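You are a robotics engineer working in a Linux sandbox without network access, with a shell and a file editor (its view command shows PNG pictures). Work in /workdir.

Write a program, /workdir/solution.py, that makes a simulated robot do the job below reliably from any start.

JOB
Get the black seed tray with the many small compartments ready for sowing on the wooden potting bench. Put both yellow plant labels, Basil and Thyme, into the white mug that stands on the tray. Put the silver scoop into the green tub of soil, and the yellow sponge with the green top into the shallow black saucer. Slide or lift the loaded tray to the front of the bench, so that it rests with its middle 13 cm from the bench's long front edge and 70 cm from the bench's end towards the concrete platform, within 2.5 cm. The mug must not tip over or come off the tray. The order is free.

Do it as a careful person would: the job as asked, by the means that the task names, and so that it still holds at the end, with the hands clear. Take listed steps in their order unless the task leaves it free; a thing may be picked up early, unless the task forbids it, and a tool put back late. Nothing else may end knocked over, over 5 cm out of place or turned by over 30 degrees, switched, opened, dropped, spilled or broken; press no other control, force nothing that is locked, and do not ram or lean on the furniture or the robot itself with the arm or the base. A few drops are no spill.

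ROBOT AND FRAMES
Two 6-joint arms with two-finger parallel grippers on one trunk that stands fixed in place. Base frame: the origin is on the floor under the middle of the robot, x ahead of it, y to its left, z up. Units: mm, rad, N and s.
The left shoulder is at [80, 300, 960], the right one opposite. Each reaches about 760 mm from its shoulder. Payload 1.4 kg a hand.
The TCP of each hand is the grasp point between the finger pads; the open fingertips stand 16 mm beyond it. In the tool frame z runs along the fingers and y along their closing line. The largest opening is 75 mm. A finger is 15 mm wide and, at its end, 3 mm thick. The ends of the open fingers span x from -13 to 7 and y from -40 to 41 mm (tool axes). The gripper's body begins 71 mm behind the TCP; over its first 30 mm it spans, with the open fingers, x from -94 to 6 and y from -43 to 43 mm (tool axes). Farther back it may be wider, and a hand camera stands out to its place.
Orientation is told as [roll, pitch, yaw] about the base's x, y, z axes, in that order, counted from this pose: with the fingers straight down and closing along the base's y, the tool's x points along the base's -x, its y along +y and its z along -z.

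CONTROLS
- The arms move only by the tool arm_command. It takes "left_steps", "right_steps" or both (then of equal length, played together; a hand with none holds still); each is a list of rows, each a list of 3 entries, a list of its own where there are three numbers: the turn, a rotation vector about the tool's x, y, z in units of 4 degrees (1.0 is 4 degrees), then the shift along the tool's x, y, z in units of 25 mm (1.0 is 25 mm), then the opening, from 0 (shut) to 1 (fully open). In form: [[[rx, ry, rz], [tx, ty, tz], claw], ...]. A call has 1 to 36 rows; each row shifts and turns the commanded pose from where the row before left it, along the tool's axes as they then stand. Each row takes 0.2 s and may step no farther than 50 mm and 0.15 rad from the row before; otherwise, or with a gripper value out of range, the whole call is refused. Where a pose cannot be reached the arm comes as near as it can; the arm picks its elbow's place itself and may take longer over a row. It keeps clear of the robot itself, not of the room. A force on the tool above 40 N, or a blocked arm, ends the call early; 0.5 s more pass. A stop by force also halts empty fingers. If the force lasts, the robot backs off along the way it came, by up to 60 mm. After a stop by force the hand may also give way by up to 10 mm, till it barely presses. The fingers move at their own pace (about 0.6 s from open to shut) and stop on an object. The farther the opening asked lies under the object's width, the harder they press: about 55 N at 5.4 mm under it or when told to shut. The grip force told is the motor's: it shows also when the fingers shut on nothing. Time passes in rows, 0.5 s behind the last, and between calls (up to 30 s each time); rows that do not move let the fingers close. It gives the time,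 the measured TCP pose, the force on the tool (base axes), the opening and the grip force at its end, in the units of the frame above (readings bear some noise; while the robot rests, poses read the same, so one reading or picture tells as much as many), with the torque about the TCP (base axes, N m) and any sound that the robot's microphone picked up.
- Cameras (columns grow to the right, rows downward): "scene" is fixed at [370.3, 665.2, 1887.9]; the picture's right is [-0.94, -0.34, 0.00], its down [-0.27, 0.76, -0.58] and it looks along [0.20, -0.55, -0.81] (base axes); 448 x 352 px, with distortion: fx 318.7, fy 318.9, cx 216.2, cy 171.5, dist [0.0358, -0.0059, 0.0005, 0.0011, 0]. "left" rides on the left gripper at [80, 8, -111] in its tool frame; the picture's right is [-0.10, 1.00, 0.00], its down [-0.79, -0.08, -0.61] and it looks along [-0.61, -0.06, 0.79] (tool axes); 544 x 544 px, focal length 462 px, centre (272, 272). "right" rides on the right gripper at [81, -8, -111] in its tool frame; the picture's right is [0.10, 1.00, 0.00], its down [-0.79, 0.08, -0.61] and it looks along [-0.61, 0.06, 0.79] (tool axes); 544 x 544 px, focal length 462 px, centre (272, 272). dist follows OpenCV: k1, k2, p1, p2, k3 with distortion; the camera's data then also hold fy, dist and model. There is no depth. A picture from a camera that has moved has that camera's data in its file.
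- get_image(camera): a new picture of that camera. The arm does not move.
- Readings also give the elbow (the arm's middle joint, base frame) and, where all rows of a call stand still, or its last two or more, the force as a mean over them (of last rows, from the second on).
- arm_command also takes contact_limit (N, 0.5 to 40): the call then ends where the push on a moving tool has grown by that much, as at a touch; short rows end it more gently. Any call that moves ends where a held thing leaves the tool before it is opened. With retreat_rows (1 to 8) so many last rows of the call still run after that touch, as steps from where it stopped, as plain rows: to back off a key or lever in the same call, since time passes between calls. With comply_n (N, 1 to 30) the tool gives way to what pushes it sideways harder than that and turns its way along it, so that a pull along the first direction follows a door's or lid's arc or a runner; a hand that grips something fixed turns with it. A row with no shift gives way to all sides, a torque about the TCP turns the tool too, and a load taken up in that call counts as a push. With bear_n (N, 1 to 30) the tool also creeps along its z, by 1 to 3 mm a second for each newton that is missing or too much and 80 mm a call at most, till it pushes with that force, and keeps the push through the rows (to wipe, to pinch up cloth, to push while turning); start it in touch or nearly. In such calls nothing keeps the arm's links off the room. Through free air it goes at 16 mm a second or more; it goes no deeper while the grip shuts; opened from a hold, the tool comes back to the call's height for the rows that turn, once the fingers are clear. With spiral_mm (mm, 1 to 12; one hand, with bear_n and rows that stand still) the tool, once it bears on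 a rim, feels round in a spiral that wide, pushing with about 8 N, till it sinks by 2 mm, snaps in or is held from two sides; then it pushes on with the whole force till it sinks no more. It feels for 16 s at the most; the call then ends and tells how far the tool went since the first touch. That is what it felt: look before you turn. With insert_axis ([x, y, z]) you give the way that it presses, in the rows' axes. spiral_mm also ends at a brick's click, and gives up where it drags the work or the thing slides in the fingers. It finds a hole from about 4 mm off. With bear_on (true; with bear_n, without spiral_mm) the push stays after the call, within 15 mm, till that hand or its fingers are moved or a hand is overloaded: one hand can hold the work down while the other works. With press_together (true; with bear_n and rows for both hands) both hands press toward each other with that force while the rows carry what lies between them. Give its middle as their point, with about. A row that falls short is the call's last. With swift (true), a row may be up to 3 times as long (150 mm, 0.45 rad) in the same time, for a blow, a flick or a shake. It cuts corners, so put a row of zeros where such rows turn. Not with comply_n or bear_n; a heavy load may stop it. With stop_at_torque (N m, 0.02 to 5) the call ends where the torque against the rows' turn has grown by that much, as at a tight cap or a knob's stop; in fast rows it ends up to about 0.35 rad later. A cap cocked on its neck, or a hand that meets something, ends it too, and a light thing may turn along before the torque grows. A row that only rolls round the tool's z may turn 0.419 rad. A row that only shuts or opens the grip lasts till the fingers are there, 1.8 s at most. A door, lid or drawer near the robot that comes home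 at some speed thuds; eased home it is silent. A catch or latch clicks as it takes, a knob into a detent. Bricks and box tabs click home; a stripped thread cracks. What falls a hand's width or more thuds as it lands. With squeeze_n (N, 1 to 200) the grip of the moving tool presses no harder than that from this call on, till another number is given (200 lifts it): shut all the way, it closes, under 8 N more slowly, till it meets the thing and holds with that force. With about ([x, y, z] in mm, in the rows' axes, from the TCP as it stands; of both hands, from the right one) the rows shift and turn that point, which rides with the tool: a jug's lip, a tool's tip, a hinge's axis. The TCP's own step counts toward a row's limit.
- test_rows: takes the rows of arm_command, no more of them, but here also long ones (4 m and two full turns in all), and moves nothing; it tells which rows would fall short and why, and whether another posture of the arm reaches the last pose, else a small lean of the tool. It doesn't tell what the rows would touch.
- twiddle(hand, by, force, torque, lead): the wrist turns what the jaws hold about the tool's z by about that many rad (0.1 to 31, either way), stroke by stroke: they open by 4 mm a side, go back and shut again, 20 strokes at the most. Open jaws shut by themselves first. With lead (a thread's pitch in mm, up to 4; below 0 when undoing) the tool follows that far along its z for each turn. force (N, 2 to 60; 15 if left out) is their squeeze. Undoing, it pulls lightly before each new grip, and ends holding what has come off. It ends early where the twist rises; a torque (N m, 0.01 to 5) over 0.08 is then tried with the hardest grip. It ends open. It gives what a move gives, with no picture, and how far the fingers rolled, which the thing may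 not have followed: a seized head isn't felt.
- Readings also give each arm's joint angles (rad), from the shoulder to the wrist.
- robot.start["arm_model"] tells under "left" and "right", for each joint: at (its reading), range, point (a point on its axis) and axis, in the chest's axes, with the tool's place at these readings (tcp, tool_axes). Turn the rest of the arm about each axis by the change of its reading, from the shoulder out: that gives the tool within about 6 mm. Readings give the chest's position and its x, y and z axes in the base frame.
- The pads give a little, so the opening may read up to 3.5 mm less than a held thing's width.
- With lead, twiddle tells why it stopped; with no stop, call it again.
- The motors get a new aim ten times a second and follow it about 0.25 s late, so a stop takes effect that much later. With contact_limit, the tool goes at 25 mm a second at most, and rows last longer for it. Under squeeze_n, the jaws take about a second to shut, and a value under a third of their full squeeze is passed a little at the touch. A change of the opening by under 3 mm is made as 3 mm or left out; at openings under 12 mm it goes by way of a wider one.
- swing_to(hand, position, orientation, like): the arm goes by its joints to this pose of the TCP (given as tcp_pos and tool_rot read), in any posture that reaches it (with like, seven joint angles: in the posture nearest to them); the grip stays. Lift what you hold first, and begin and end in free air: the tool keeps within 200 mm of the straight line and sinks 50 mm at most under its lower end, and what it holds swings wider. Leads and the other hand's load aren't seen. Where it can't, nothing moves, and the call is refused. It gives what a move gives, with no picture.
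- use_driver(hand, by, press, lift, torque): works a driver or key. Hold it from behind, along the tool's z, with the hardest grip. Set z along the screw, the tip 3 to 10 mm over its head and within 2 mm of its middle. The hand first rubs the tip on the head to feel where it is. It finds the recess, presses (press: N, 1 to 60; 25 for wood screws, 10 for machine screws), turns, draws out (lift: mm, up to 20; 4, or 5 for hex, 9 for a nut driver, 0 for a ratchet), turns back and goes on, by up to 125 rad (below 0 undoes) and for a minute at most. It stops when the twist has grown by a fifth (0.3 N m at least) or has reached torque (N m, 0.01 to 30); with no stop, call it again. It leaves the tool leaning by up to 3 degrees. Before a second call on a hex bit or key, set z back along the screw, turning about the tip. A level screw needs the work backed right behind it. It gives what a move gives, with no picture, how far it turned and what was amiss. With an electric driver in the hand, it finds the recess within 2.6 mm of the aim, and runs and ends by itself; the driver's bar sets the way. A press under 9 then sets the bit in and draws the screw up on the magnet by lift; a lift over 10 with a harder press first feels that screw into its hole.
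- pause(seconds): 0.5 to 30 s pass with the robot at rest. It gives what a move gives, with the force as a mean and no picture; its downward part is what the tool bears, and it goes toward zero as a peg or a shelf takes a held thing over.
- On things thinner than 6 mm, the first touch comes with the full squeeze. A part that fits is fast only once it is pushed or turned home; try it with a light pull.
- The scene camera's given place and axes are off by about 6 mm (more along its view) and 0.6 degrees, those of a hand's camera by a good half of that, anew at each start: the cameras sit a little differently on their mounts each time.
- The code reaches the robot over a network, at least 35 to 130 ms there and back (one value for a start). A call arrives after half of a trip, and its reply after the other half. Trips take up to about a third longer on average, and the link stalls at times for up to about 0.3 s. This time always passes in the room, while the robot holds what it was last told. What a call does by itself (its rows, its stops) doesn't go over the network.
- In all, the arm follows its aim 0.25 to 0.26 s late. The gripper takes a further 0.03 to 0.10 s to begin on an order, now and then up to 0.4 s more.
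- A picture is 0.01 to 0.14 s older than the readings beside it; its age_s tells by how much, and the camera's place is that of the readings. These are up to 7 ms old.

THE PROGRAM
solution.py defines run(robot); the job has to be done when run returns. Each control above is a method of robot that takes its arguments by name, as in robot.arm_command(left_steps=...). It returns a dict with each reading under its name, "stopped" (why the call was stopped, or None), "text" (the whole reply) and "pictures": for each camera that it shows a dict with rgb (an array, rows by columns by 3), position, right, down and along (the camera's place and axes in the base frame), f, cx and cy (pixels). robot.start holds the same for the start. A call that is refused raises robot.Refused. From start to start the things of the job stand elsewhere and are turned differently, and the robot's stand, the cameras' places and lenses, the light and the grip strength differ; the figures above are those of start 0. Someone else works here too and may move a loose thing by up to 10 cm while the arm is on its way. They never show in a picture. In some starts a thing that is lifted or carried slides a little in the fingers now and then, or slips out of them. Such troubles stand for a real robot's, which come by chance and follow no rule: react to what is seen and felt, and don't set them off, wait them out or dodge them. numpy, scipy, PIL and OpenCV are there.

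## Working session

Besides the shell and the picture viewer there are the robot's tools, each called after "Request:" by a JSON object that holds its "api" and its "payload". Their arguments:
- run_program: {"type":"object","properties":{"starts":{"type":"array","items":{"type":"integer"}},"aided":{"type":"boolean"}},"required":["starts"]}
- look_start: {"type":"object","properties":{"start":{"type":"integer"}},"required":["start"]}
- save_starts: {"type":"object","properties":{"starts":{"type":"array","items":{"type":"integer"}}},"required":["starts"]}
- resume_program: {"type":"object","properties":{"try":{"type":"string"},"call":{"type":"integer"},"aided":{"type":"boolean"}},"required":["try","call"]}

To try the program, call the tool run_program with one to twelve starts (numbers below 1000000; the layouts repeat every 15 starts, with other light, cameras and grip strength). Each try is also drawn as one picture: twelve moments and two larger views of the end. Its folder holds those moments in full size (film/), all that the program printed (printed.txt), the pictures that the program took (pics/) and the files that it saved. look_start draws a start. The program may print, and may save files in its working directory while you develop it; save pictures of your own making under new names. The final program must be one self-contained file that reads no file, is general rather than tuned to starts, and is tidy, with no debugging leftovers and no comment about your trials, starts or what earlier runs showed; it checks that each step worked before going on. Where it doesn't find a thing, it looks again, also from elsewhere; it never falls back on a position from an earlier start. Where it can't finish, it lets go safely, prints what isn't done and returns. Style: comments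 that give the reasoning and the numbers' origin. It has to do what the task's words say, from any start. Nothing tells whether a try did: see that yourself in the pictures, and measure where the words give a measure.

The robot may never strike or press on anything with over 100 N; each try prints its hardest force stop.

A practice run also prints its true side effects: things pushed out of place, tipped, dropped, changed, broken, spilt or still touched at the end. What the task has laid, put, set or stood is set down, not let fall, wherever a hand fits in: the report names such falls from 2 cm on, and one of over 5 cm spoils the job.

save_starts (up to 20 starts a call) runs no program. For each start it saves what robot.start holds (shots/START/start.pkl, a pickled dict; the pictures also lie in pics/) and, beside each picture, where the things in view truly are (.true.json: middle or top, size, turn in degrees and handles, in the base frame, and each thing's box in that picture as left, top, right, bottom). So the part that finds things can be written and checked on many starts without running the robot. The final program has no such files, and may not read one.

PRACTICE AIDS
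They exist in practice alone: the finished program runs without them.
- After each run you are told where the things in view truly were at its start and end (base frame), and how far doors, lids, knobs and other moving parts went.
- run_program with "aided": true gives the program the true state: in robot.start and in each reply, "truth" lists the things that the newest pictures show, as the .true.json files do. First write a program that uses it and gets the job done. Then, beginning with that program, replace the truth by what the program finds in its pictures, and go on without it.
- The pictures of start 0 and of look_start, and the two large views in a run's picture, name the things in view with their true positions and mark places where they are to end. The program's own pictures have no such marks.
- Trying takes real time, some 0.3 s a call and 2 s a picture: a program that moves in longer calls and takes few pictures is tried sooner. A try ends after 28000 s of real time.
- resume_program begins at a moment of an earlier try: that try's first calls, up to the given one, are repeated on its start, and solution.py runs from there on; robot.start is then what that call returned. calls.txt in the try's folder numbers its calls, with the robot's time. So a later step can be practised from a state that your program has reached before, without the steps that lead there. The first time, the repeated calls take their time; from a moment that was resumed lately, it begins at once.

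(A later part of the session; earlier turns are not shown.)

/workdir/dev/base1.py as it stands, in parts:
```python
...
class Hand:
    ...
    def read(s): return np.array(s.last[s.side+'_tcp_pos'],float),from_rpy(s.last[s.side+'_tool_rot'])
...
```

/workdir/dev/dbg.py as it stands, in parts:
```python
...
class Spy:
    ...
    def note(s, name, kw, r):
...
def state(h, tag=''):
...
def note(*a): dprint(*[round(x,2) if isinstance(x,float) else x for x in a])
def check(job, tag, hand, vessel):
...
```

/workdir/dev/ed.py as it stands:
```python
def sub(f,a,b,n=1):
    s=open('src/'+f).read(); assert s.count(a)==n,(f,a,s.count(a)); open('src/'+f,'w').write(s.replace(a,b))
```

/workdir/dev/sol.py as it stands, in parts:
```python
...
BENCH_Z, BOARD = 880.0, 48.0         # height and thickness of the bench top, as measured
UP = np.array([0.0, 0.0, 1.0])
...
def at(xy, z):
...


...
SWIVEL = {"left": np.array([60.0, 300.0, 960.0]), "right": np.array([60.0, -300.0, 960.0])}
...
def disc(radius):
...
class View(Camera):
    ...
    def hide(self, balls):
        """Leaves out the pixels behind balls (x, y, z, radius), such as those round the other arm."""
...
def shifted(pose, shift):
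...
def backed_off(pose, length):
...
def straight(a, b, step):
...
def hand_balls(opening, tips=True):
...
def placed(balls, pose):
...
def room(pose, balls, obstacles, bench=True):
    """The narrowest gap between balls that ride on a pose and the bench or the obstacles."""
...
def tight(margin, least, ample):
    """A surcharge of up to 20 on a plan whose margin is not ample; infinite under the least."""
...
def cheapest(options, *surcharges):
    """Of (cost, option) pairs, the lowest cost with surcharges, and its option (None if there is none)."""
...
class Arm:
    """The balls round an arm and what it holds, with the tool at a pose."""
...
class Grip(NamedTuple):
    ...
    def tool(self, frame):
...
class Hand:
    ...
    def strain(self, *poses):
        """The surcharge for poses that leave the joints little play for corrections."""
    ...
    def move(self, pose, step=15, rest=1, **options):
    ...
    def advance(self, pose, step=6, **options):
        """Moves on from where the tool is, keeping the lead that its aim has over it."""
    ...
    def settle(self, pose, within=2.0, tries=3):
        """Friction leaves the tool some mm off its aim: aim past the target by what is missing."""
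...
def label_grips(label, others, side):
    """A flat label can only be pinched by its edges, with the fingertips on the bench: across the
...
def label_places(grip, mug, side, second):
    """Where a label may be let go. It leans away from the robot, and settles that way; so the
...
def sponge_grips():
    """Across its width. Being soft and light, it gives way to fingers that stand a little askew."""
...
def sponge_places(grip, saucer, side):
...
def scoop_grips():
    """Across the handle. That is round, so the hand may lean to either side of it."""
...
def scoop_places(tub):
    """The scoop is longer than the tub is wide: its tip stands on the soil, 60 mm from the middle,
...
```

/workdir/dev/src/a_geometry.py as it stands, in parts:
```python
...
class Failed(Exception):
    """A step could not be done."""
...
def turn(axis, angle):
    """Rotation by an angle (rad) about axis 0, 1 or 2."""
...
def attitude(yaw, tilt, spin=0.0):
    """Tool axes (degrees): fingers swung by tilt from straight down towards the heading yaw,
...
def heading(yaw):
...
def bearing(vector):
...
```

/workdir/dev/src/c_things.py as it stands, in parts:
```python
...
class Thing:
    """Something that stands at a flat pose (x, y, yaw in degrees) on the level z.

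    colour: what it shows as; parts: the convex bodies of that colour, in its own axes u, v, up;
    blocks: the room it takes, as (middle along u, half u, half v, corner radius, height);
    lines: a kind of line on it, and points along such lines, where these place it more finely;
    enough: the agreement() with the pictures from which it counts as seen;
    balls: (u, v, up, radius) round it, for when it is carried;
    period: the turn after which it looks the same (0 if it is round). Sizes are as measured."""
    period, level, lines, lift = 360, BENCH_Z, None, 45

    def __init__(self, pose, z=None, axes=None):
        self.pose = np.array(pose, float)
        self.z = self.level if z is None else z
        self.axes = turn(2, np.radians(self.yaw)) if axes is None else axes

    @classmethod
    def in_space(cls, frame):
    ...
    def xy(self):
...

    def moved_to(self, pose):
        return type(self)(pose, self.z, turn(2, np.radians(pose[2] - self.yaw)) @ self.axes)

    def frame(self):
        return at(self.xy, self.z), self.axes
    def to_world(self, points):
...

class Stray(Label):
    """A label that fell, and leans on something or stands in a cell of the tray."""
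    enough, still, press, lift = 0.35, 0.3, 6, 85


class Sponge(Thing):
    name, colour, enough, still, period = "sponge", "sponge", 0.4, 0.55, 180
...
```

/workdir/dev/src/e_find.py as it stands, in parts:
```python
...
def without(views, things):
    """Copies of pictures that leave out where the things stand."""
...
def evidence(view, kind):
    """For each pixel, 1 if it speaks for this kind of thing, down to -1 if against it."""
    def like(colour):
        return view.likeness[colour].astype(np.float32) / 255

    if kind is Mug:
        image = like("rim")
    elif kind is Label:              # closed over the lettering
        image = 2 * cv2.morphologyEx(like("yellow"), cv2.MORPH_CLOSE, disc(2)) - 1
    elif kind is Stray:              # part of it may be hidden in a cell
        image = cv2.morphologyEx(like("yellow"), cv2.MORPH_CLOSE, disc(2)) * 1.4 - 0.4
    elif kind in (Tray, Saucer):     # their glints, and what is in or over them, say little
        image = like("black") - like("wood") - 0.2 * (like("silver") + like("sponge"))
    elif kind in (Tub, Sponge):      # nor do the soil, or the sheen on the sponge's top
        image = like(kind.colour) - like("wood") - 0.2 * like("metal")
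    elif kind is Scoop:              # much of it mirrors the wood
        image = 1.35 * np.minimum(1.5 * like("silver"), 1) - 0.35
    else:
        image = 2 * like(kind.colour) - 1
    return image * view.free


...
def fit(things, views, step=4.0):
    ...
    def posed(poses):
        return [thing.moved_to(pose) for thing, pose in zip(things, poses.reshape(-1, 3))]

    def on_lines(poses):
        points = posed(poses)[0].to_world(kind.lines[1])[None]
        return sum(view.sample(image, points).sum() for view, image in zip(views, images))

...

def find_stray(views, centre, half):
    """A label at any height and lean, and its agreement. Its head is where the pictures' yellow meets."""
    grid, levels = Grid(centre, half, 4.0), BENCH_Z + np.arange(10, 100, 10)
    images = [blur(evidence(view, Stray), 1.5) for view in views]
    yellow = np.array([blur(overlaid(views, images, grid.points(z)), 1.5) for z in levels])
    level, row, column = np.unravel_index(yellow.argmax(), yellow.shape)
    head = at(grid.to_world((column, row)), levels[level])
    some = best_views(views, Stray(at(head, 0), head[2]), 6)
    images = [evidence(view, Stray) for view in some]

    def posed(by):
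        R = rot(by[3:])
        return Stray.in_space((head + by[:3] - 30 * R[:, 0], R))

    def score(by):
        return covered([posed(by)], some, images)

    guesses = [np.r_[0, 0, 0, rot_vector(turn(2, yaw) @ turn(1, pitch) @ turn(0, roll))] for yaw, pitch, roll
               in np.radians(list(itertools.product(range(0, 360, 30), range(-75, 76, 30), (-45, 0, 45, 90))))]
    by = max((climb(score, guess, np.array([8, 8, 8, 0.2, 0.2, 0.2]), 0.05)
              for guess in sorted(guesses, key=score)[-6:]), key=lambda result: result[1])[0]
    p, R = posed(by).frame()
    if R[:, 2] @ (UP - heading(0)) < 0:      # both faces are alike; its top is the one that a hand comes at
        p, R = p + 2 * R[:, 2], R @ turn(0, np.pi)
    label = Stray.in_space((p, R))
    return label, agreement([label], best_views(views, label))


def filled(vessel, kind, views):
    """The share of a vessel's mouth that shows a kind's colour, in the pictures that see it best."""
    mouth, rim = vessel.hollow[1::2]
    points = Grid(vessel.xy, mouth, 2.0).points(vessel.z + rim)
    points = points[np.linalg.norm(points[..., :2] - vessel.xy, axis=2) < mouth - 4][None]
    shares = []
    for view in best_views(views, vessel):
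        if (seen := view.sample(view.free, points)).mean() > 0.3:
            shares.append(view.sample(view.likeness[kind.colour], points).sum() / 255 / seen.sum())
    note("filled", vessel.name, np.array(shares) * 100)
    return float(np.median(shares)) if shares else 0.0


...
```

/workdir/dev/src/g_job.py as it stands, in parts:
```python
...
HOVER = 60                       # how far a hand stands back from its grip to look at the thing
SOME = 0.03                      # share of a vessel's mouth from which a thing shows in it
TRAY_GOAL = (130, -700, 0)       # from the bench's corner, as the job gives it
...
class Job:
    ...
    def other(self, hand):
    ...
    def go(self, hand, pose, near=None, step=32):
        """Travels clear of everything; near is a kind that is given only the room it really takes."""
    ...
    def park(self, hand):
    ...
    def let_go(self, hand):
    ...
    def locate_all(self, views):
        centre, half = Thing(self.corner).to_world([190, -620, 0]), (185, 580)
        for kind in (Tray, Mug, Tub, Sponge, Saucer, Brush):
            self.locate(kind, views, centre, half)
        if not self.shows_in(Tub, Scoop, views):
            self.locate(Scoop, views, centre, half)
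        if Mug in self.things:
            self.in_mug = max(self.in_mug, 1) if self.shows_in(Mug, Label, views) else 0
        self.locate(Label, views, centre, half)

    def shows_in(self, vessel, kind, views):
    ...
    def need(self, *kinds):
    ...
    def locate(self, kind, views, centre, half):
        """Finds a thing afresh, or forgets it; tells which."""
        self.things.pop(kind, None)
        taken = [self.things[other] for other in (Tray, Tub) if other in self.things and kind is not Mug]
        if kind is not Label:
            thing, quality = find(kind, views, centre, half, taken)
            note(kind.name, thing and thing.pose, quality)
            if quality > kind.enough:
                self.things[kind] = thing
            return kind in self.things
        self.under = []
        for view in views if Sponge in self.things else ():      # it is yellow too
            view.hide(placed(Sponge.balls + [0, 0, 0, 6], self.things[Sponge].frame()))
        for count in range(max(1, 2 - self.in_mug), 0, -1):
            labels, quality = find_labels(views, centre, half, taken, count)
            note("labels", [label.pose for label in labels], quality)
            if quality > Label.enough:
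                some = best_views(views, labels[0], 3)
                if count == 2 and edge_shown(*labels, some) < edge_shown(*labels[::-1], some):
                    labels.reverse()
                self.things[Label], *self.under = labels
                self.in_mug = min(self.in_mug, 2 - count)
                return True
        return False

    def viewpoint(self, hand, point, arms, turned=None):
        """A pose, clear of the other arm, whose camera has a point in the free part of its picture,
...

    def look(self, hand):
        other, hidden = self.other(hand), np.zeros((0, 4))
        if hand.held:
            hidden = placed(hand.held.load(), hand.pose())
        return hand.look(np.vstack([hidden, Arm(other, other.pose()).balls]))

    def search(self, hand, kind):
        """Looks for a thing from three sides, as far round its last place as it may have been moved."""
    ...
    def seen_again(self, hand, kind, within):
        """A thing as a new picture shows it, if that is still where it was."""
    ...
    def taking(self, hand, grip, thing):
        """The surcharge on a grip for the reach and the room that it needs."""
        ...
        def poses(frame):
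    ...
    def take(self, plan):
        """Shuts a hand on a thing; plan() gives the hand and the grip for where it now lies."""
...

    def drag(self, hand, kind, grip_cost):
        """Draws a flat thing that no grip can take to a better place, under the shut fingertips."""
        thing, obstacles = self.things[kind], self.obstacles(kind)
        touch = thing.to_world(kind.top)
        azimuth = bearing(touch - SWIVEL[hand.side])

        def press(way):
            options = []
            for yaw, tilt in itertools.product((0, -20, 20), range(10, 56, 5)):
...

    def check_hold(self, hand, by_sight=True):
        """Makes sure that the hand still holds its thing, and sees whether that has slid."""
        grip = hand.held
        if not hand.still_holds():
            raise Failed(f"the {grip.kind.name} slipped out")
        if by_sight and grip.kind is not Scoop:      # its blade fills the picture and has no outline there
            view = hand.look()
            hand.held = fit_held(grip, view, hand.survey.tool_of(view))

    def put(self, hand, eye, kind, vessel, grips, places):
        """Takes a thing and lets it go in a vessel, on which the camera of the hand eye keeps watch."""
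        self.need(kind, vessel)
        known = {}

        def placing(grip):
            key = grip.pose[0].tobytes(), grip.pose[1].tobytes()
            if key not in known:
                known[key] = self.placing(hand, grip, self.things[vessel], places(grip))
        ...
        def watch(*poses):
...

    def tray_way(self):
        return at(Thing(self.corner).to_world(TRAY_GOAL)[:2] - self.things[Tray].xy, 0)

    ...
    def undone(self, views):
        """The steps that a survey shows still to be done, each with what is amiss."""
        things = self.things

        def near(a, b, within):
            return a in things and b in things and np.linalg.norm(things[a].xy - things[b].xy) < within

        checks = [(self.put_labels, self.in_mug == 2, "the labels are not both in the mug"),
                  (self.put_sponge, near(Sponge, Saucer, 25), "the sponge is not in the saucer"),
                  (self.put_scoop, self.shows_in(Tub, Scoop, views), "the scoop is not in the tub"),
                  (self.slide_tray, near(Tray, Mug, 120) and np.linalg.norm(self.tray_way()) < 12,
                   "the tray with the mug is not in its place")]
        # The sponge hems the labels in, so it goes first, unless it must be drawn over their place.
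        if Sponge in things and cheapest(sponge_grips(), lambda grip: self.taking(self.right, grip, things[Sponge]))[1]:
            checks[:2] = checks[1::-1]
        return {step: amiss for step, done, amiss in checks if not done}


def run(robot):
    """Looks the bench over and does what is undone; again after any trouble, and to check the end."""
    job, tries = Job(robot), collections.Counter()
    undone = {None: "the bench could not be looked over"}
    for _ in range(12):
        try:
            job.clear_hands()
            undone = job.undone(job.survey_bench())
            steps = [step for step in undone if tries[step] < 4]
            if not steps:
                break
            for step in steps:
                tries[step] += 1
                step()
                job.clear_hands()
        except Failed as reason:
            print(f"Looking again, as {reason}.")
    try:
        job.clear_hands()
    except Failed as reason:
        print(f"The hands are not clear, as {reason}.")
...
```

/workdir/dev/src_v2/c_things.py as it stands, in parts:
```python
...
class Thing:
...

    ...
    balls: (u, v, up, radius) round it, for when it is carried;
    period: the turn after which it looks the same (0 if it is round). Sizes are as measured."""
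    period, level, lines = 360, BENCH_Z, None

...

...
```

View /workdir/dev/a.png

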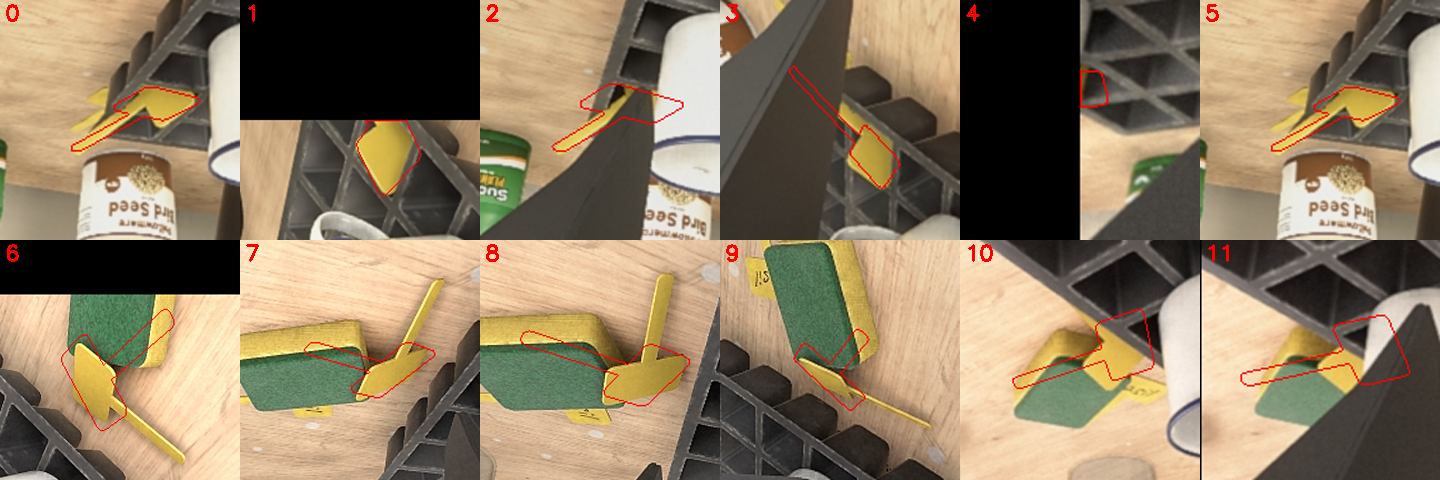

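```bash
cd /workdir/dev; cp src/e_find.py e_find_stray.txt; python3 - <<'E'
from ed import sub
sub('c_things.py','''    def moved_to(self, pose):
        return type(self)(pose, self.z, turn(2, np.radians(pose[2] - self.yaw)) @ self.axes)

''','')
sub('c_things.py','period, level, lines, lift = 360, BENCH_Z, None, 45','period, level, lines = 360, BENCH_Z, None')
sub('c_things.py','''class Stray(Label):
    """A label that fell, and leans on something or stands in a cell of the tray."""
    enough, still, press, lift = 0.35, 0.3, 6, 85


''','')
sub('e_find.py','''    elif kind is Stray:              # part of it may be hidden in a cell
        image = cv2.morphologyEx(like("yellow"), cv2.MORPH_CLOSE, disc(2)) * 1.4 - 0.4
''','')
sub('e_find.py','[thing.moved_to(pose) for thing, pose in zip(things, poses.reshape(-1, 3))]','[kind(pose) for pose in poses.reshape(-1, 3)]')
sub('e_find.py','posed(poses)[0].to_world','kind(poses).to_world')
s=open('src/e_find.py').read()
a=s.index('def find_stray'); b=s.index('def filled(')
s=s[:a]+s[b:]
s=s.replace("return float(np.median(shares)) if shares else 0.0","return float(np.mean(shares)) if shares else 0.0")
open('src/e_find.py','w').write(s)

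sub('g_job.py','''        for view in views if Sponge in self.things else ():      # it is yellow too
            view.hide(placed(Sponge.balls + [0, 0, 0, 6], self.things[Sponge].frame()))
''','''        views = without(views, [self.things[other] for other in (Sponge, Tray, Tub) if other in self.things]
                        + [thing for thing in self.obstacles() if isinstance(thing, FullMug)])
''')
sub('g_job.py','''        for kind in (Tray, Mug, Tub, Sponge, Saucer, Brush):
            self.locate(kind, views, centre, half)
''','''        for kind in (Tray, Mug, Tub, Saucer, Brush):
            self.locate(kind, views, centre, half)
        # In the black saucer the sponge stands out less than a heap of labels does on the wood.
        if not (self.shows_in(Saucer, Sponge, views) and self.locate(Sponge, views, self.things[Saucer].xy, 60)):
            self.locate(Sponge, views, centre, half)
''')
sub('g_job.py','SOME = 0.03 ','SOME = 0.012')
s=open('src/g_job.py').read()
a=s.index('    def drag(self'); b=s.index('    def check_hold')
s=s[:a]+'''    def drag(self, kind, grip_cost):
        """Draws a flat thing that no grip can take to a better place, under the shut fingertips."""
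        thing, obstacles, balls = self.things[kind], self.obstacles(kind), hand_balls(0)
        hand = self.left if thing.xy[1] > 0 else self.right
        labels = [self.things[Label], *self.under] if kind is not Label and Label in self.things else []

        def needs(*poses):
            if (cost := hand.strain(*poses)) < np.inf:
                cost += tight(min(room(pose, balls, obstacles, bench=False) for pose in poses), 2, 10)
            return cost

        starts = []
        for top, yaw, tilt in itertools.product(kind.tops, range(-80, 81, 20), range(10, 56, 5)):
            touch = thing.to_world(top)
            R = attitude(bearing(touch - SWIVEL[hand.side]) + yaw, tilt)
            start = touch - R @ [6, 0, 15.5], R
            cost = abs(yaw) / 4 + tilt / 5 + np.linalg.norm(np.subtract(top, kind.tops[0])) / 4
            starts.append((cost + needs(start, backed_off(start, HOVER)), start))
        starts = sorted(starts, key=lambda option: option[0])[:25]

        def press(way):
            return cheapest(starts, lambda start: needs(*straight(start, shifted(start, way), 25)))

        def free(way):
            now = room(thing.frame(), kind.balls, obstacles + labels, bench=False)
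            frames = straight(thing.frame(), shifted(thing.frame(), way), 15)
            depth = (placed(kind.balls, frames[-1])[:, :3] - at(self.corner, 0)) @ heading(self.corner[2])
            gap = min(room(frame, kind.balls, obstacles + labels, bench=False) for frame in frames)
            return tight(depth.min(), 15, 35) + tight(gap, min(now - 1, 5), 6)

        ways = [(length / 6, length * heading(yaw)) for length in (40, 80, 120, 160) for yaw in range(0, 360, 20)]
        way = cheapest(ways, free, lambda way: press(way)[0], lambda way: grip_cost(kind(thing.pose + way)))[1]
        if way is None:
            raise Failed(f"the {kind.name} is out of reach")
        start = press(way)[1]
        note("drag", kind.name, way, np.degrees(np.arccos(-start[1][2, 2])))
        self.park(self.other(hand))
        self.go(hand, backed_off(start, HOVER))
        if self.seen_again(hand, kind, 8):
            hand.grip(0, squeeze_n=10)
            hand.move(shifted(start, 12 * UP))
            hand.settle(shifted(start, 12 * UP))
            hand.advance(shifted(start, -10 * UP), step=4)
            state(hand, "pressed")
            hand.advance(shifted(hand.pose(), way), step=6)
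            state(hand, "dragged")
            hand.move(shifted(start, way + 40 * UP), step=8)
            hand.grip(75)
            self.things[kind] = kind(thing.pose + way)
        self.search(hand, kind)

'''+s[b:]
a=s.index('    def put(self'); b=s.index('    def tray_way')
s=s[:a]+'''    def put(self, kind, vessel, grips, places):
        """Takes a thing with the hand that suits, and lets it go in a vessel.
        grips(thing, side) and places(grip, side) give the ways to do each."""
        self.need(kind, vessel)
        known = {}

        def placing(hand, grip):
            key = hand.side, grip.pose[0].tobytes(), grip.pose[1].tobytes()
            if key not in known:
                known[key] = self.placing(hand, grip, self.things[vessel], places(grip, hand.side))
            return known[key]

        def best_grip(thing):
            options = [(cost, (hand, grip)) for hand in self.hands for cost, grip in grips(thing, hand.side)]
            return cheapest(options, lambda option: self.taking(*option, thing), lambda option: placing(*option)[0])

        def plan():
            for dragged in itertools.count():
                if option := best_grip(self.things[kind])[1]:
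                    break
                if dragged == 3 or kind is Scoop:
                    raise Failed(f"no grip takes the {kind.name} into the {vessel.name}")
                self.drag(kind, lambda thing: best_grip(thing)[0])
            hand, pose = option[0], option[1].tool(self.things[kind].frame())
            self.watch(vessel, hand, pose, backed_off(pose, HOVER), *placing(*option)[1])
            return option

        def way_in():
            if poses := placing(hand, hand.held)[1] or placing(hand, grip)[1]:
                return poses
            raise Failed(f"the {vessel.name} is out of reach")

        hand, grip = self.take(plan)
        eye = hand if vessel is Saucer else self.other(hand)
        hand.held, hand.taken_at = grip, grip.tool(self.things.pop(kind).frame())
        hand.move(shifted(hand.taken_at, 45 * UP), step=6)
        self.check_hold(hand)
        for looks in itertools.count():
            self.go(hand, way_in()[1], vessel, step=22)
            self.check_hold(hand)
            if self.seen_again(eye, vessel, 10):
                break
            if looks == 2:
                raise Failed(f"the {vessel.name} is not where it was")
            self.search(self.other(hand), vessel)
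            known.clear()
            self.watch(vessel, hand, *way_in())
        inside, above = way_in()
        self.in_mug += kind is Label     # even if it slips now, unless a survey finds it elsewhere
        hand.settle(above)
        state(hand, "above")
        check(self, "above", hand, vessel)
        hand.advance(shifted(inside, 15 * UP), step=8)
        hand.settle(shifted(inside, 15 * UP))
        hand.advance(shifted(inside, -kind.seat * UP), step=4)
        self.check_hold(hand, by_sight=False)
        state(hand, "inside")
        self.let_go(hand)
        shown = self.shows_in(vessel, kind, [self.look(eye)])
        check(self, "released", hand, vessel)
        if not shown:
            raise Failed(f"the {kind.name} does not show in the {vessel.name}")

    # ------------------------------------------------------------ the steps

    def put_sponge(self):
        self.put(Sponge, Saucer, lambda *_: sponge_grips(),
                 lambda grip, side: sponge_places(grip, self.things[Saucer], side))

    def put_labels(self):
        while self.in_mug < 2:
            self.put(Label, Mug, lambda label, side: label_grips(label, self.under, side),
                     lambda grip, side: label_places(grip, self.things[Mug], side, self.in_mug))
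            if self.under:
                self.things[Label] = self.under.pop()

    def put_scoop(self):
        self.put(Scoop, Tub, lambda *_: scoop_grips(), lambda *_: scoop_places(self.things[Tub]))

'''+s[b:]
s=s.replace('''    def look(self, hand):
''','''    def watch(self, vessel, hand, *poses):
        """Posts the other hand's camera over a vessel, clear of a hand that will take these poses.
        The flat saucer shows to the hand that fills it."""
        eye = self.other(hand)
        if vessel is Saucer:
            return self.park(eye)
        arms = [Arm(hand, pose) for pose in (hand.pose(), *poses)]
        post = self.viewpoint(eye, self.things[vessel].to_world([0, 0, vessel.hollow[3]]), arms)
        if post is None:
            raise Failed(f"the {vessel.name} cannot be watched")
        self.go(eye, post)

    def look(self, hand):
''')
a=s.index('        checks = [(self.put_labels'); b=s.index('                  (self.put_scoop')
s=s[:a]+'''        checks = [(self.put_sponge, near(Sponge, Saucer, 25), "the sponge is not in the saucer"),
                  (self.put_labels, self.in_mug == 2, "the labels are not both known to be in the mug"),
'''+s[b:]
a=s.index('        # The sponge hems'); b=s.index('        return {step: amiss')
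s=s[:a]+s[b:]
s=s.replace('''            for step in steps:
''','''            # A step that failed waits for the others, which may clear its way; the tray comes last.
            for step in sorted(steps, key=lambda step: (step == job.slide_tray, tries[step])):
''')
open('src/g_job.py','w').write(s)
E
python3 build.py; cat plan1.py | head -60
```

```text
from plan0 import *
import sol
sol.note=lambda *a:None
def job_of(n):
    S,th=scene(n); j=Job.__new__(Job); j.left=FH('left',S); j.right=FH('right',S); j.hands=j.right,j.left
    j.things={k:k(v.pose) for k,v in th.items() if not isinstance(k,str)}; L=[Label(l.pose) for l in th['labels']]; j.things[Label]=L[0]; j.under=L[1:]; j.corner=th['corner']; j.in_mug=0
    for h in j.hands: h.held=None; h.reply={h.side+'_opening':75}
    return j
def tilt_of(R): return np.degrees(np.arccos(-R[2,2]))
def desc(g): return '%s%s'%(g.pose[0].round(),np.degrees(Rotation.from_matrix(g.pose[1]@FINGERS_DOWN).as_euler("yxz")).round())
def plan(j,hand,vessel,grips,places):
    t=time.time(); pl=lambda g:j.placing(hand,g,j.things[vessel],places(g))
    c,g=cheapest(grips,lambda g:j.taking(hand,g,j.things[g.kind]),lambda g:pl(g)[0])
    if g is None: return 'NONE take=%s %.0fs'%(cheapest(grips,lambda g:j.taking(hand,g,j.things[g.kind]))[0],time.time()-t)
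    i=pl(g)[1][0]; f=g.frame(i); pose=g.tool(j.things[g.kind].frame())
    arms=[Arm(hand,p) for p in (own_pose(hand,PARKED),pose,backed_off(pose,60),*pl(g)[1])]; m=j.things[vessel].to_world([0,0,vessel.hollow[3]])
    post=j.viewpoint(j.other(hand),m,arms)
    return 'c%.0f %s -> t%.0f z%.0f y%.0f p%.0f r%.0f eye %s %.0fs'%(c,desc(g),tilt_of(i[1]),i[0][2],bearing(f[1][:,0]),np.degrees(np.arcsin(f[1][2,0])),np.degrees(np.arcsin(f[1][2,1])),post and (post[0]+post[1]@[80,0,-111]-m).round(),time.time()-t)
if __name__=='__main__':
  for n in map(int,sys.argv[2:]):
    j=job_of(n); out=[]
    if 'L' in sys.argv[1]:
      for k in range(2):
        out.append(plan(j,j.right,Mug,list(label_grips(j.things[Label],j.under,'right')),lambda g:label_places(g,j.things[Mug],'right',k)))
        if j.under: j.things[Label]=j.under.pop()
    if 'S' in sys.argv[1]: out.append(plan(j,j.right,Saucer,list(sponge_grips()),lambda g:sponge_places(g,j.things[Saucer],'right')))
    if 'C' in sys.argv[1]: out.append(plan(j,j.left,Tub,list(scoop_grips()),lambda g:scoop_places(j.things[Tub])))
    if 'T' in sys.argv[1]:
        for k in (Sponge,Scoop): del j.things[k]
        t=time.time()
        try: h,g=j.plan_slide(); out.append('%s %s way %s %.0fs'%(h.side,desc(g),j.tray_way()[:2].round(),time.time()-t))
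        except Failed as e: out.append(str(e))
    print(n,' | '.join(out))
```

```bash
cd /workdir/dev; ls; wc -l src/*.py; cat build.py; cat dbg.py; cat drop.py
```

```text
T15.pkl
T16.pkl
T17.pkl
T18.pkl
T19.pkl
T20.pkl
T21.pkl
T22.pkl
T23.pkl
T24.pkl
T25.pkl
T26.pkl
T27.pkl
T28.pkl
T29.pkl
a.png
aim2.py
aimchk.py
b.png
ba0.py
base0.py
base1.py
build.py
cov.py
dbg.py
drop.py
e_find_stray.txt
ed.py
ev.py
exp.py
kin.py
mont.py
o1.txt
o2.txt
plan0.py
plan1.py
poses.pkl
r0.txt
r1.txt
reg.py
replay.py
scoops.pkl
seen.py
show.py
slips.py
sol.py
src
src_v1
src_v2
sv.py
sw
sw.py
t1.py
t10.py
t11.py
t12.py
t13.py
t14.py
t15.py
t16.py
t17.py
t18.py
t19.py
t2.py
t20.py
t21.py
t22.py
t23.py
t24.py
t3.py
t4.py
t5.py
t6.py
t7.py
t8.py
t9.py
tr.py
  121 src/a_geometry.py
  346 src/b_survey.py
  190 src/c_things.py
  268 src/d_hand.py
  279 src/e_find.py
   86 src/f_plan.py
  491 src/g_job.py
 1781 total
import sys,glob,os
here=os.path.dirname(os.path.abspath(__file__))
src=''.join(open(f).read() for f in sorted(glob.glob(here+'/src/*.py')))
open(here+'/sol.py','w').write(src)
if len(sys.argv)>1:
    extra='' if sys.argv[1]=='final' else ''.join('\n\n'+open(here+'/'+f).read() for f in sys.argv[1:])
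    open(here+'/../solution.py','w').write(src+extra)
import pickle, os, time, builtins
DBG = open('debug.txt', 'w', buffering=1)
def dprint(*a): builtins.print(*a, file=DBG)
np.set_printoptions(suppress=True, linewidth=200, precision=1)
def pack(r):
    if not r.get('pictures'): return r
    return {**r, 'pictures': {k: {**v, 'rgb': np.asarray(v['rgb'])} for k, v in r['pictures'].items()}}
class Spy:
    def __init__(s, robot):
        s.r = robot; s.start = robot.start; s.Refused = robot.Refused; s.truth = {}; s.f = open('log.pkl', 'wb')
        s.note('start', {}, robot.start)
    def note(s, name, kw, r):
        pickle.dump((name, kw, r), s.f); s.f.flush()
        if r.get('truth'):
            t = r['truth']; t = t['things'] if isinstance(t, dict) else t
            d = {}
            for x in t: d.setdefault(x['name'], []).append(x)
            s.truth.update(d)
    def __getattr__(s, name):
        f = getattr(s.r, name)
        def call(**kw):
            r = f(**kw); s.note(name, kw, r); return r
        return call
def state(h, tag=''):
    r = h.reply; p, R = h.pose(); s = h.side
    dprint(tag, 't', r['time_s'], 'true', p, 'read-aim', h.reading()[0] - h.aim[0], np.degrees(rot_vector(h.reading()[1] @ h.aim[1].T)), 'roll %.1f' % np.degrees(np.arcsin(R[2, 1])), 'F', r[s + '_contact_force'], 'open', r[s + '_opening'], r[s + '_grip_force'], r['stopped'], [v for k, v in r.items() if 'reach' in k or 'sound' in k])
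def labels(spy): return [(x['centre'], x['yaw'], x['tilt'], x['foot_top_z']) for x in spy.truth['plant label']]
def note(*a): dprint(*[round(x,2) if isinstance(x,float) else x for x in a])
def check(job, tag, hand, vessel):
    spy = job.left.robot
    if not spy.truth: return
    vn, tn = {Mug: ('enamel mug', 'plant label'), Saucer: ('black pot saucer', 'sponge'), Tub: ('green soil tub', 'soil scoop')}[vessel]
    m = at(spy.truth[vn][0]['centre'], 880) - [16 * (vessel is Mug), 0, 0]
    dprint(' ', tag, 'truth', [(np.array(x['centre']) - m, x.get('tilt'), x.get('foot_top_z')) for x in spy.truth[tn]], 'believed', None if hand.held is None else hand.held.frame(hand.pose())[0] - at(job.things[vessel].xy, 880))
main = run
def run(robot): main(Spy(robot))
SEEN = open('seen.pkl', 'wb')
_seen_again, _look, _survey_bench = Job.seen_again, Hand.look, Job.survey_bench
def _look2(self, *a):
    v = _look(self, *a); self.last_view = v; return v
def _seen2(self, hand, kind, *a):
    old = self.things[kind]; under = [l.pose for l in self.under]; r = _seen_again(self, hand, kind, *a); v = hand.last_view
    pickle.dump(dict(kind=kind.__name__, pose=old.pose, z=old.z, axes=old.axes, under=under, c=v.c, R=v.R, f=v.f, centre=v.centre, rgb=v.rgb, free=v.free, ok=r is not None), SEEN); SEEN.flush(); return r
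def _survey2(self):
    v = _survey_bench(self); spy = self.left.robot
    dprint('survey at', self.left.reply['time_s'], 'in_mug', self.in_mug, labels(spy) if spy.truth else ''); return v
Hand.look, Job.seen_again, Job.survey_bench = _look2, _seen2, _survey2

def print(*a): builtins.print(*a); dprint(*a)
# practice only: let things fall on purpose along the carry
import random
RNG = random.Random(int(time.time()))
DROPS = {Label: 3}
SHARE = (0.45, 0.9)
_go, _follow = Job.go, Hand.follow
def _go2(self, hand, pose, near=None, step=32):
    hand.drop = bool(hand.held and near and DROPS.get(hand.held.kind, 0) > 0)
    try: return _go(self, hand, pose, near, step)
    finally: hand.drop = False
def _follow2(self, path, rest=0, **o):
    if not getattr(self, 'drop', False): return _follow(self, path, rest, **o)
    self.drop = False; DROPS[self.held.kind] -= 1
    share = RNG.uniform(*SHARE); k = int(len(path) * share)
    _follow(self, path[:k]); p, R = self.held.frame(self.pose()); dprint('DROP', self.held.kind.name, round(share, 2), p, R[2])
    self.claw = min(1, (self.opening + 14) / 75); _follow(self, path[k:k + 1], 3); self.claw = 0; _follow(self, [], 8)
    raise Failed('dropped on purpose')
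Job.go, Hand.follow = _go2, _follow2
ONLY = ('put_labels', 'put_sponge')
_undone = Job.undone
Job.undone = lambda self, views: {k: v for k, v in _undone(self, views).items() if k.__name__ in ONLY}
```

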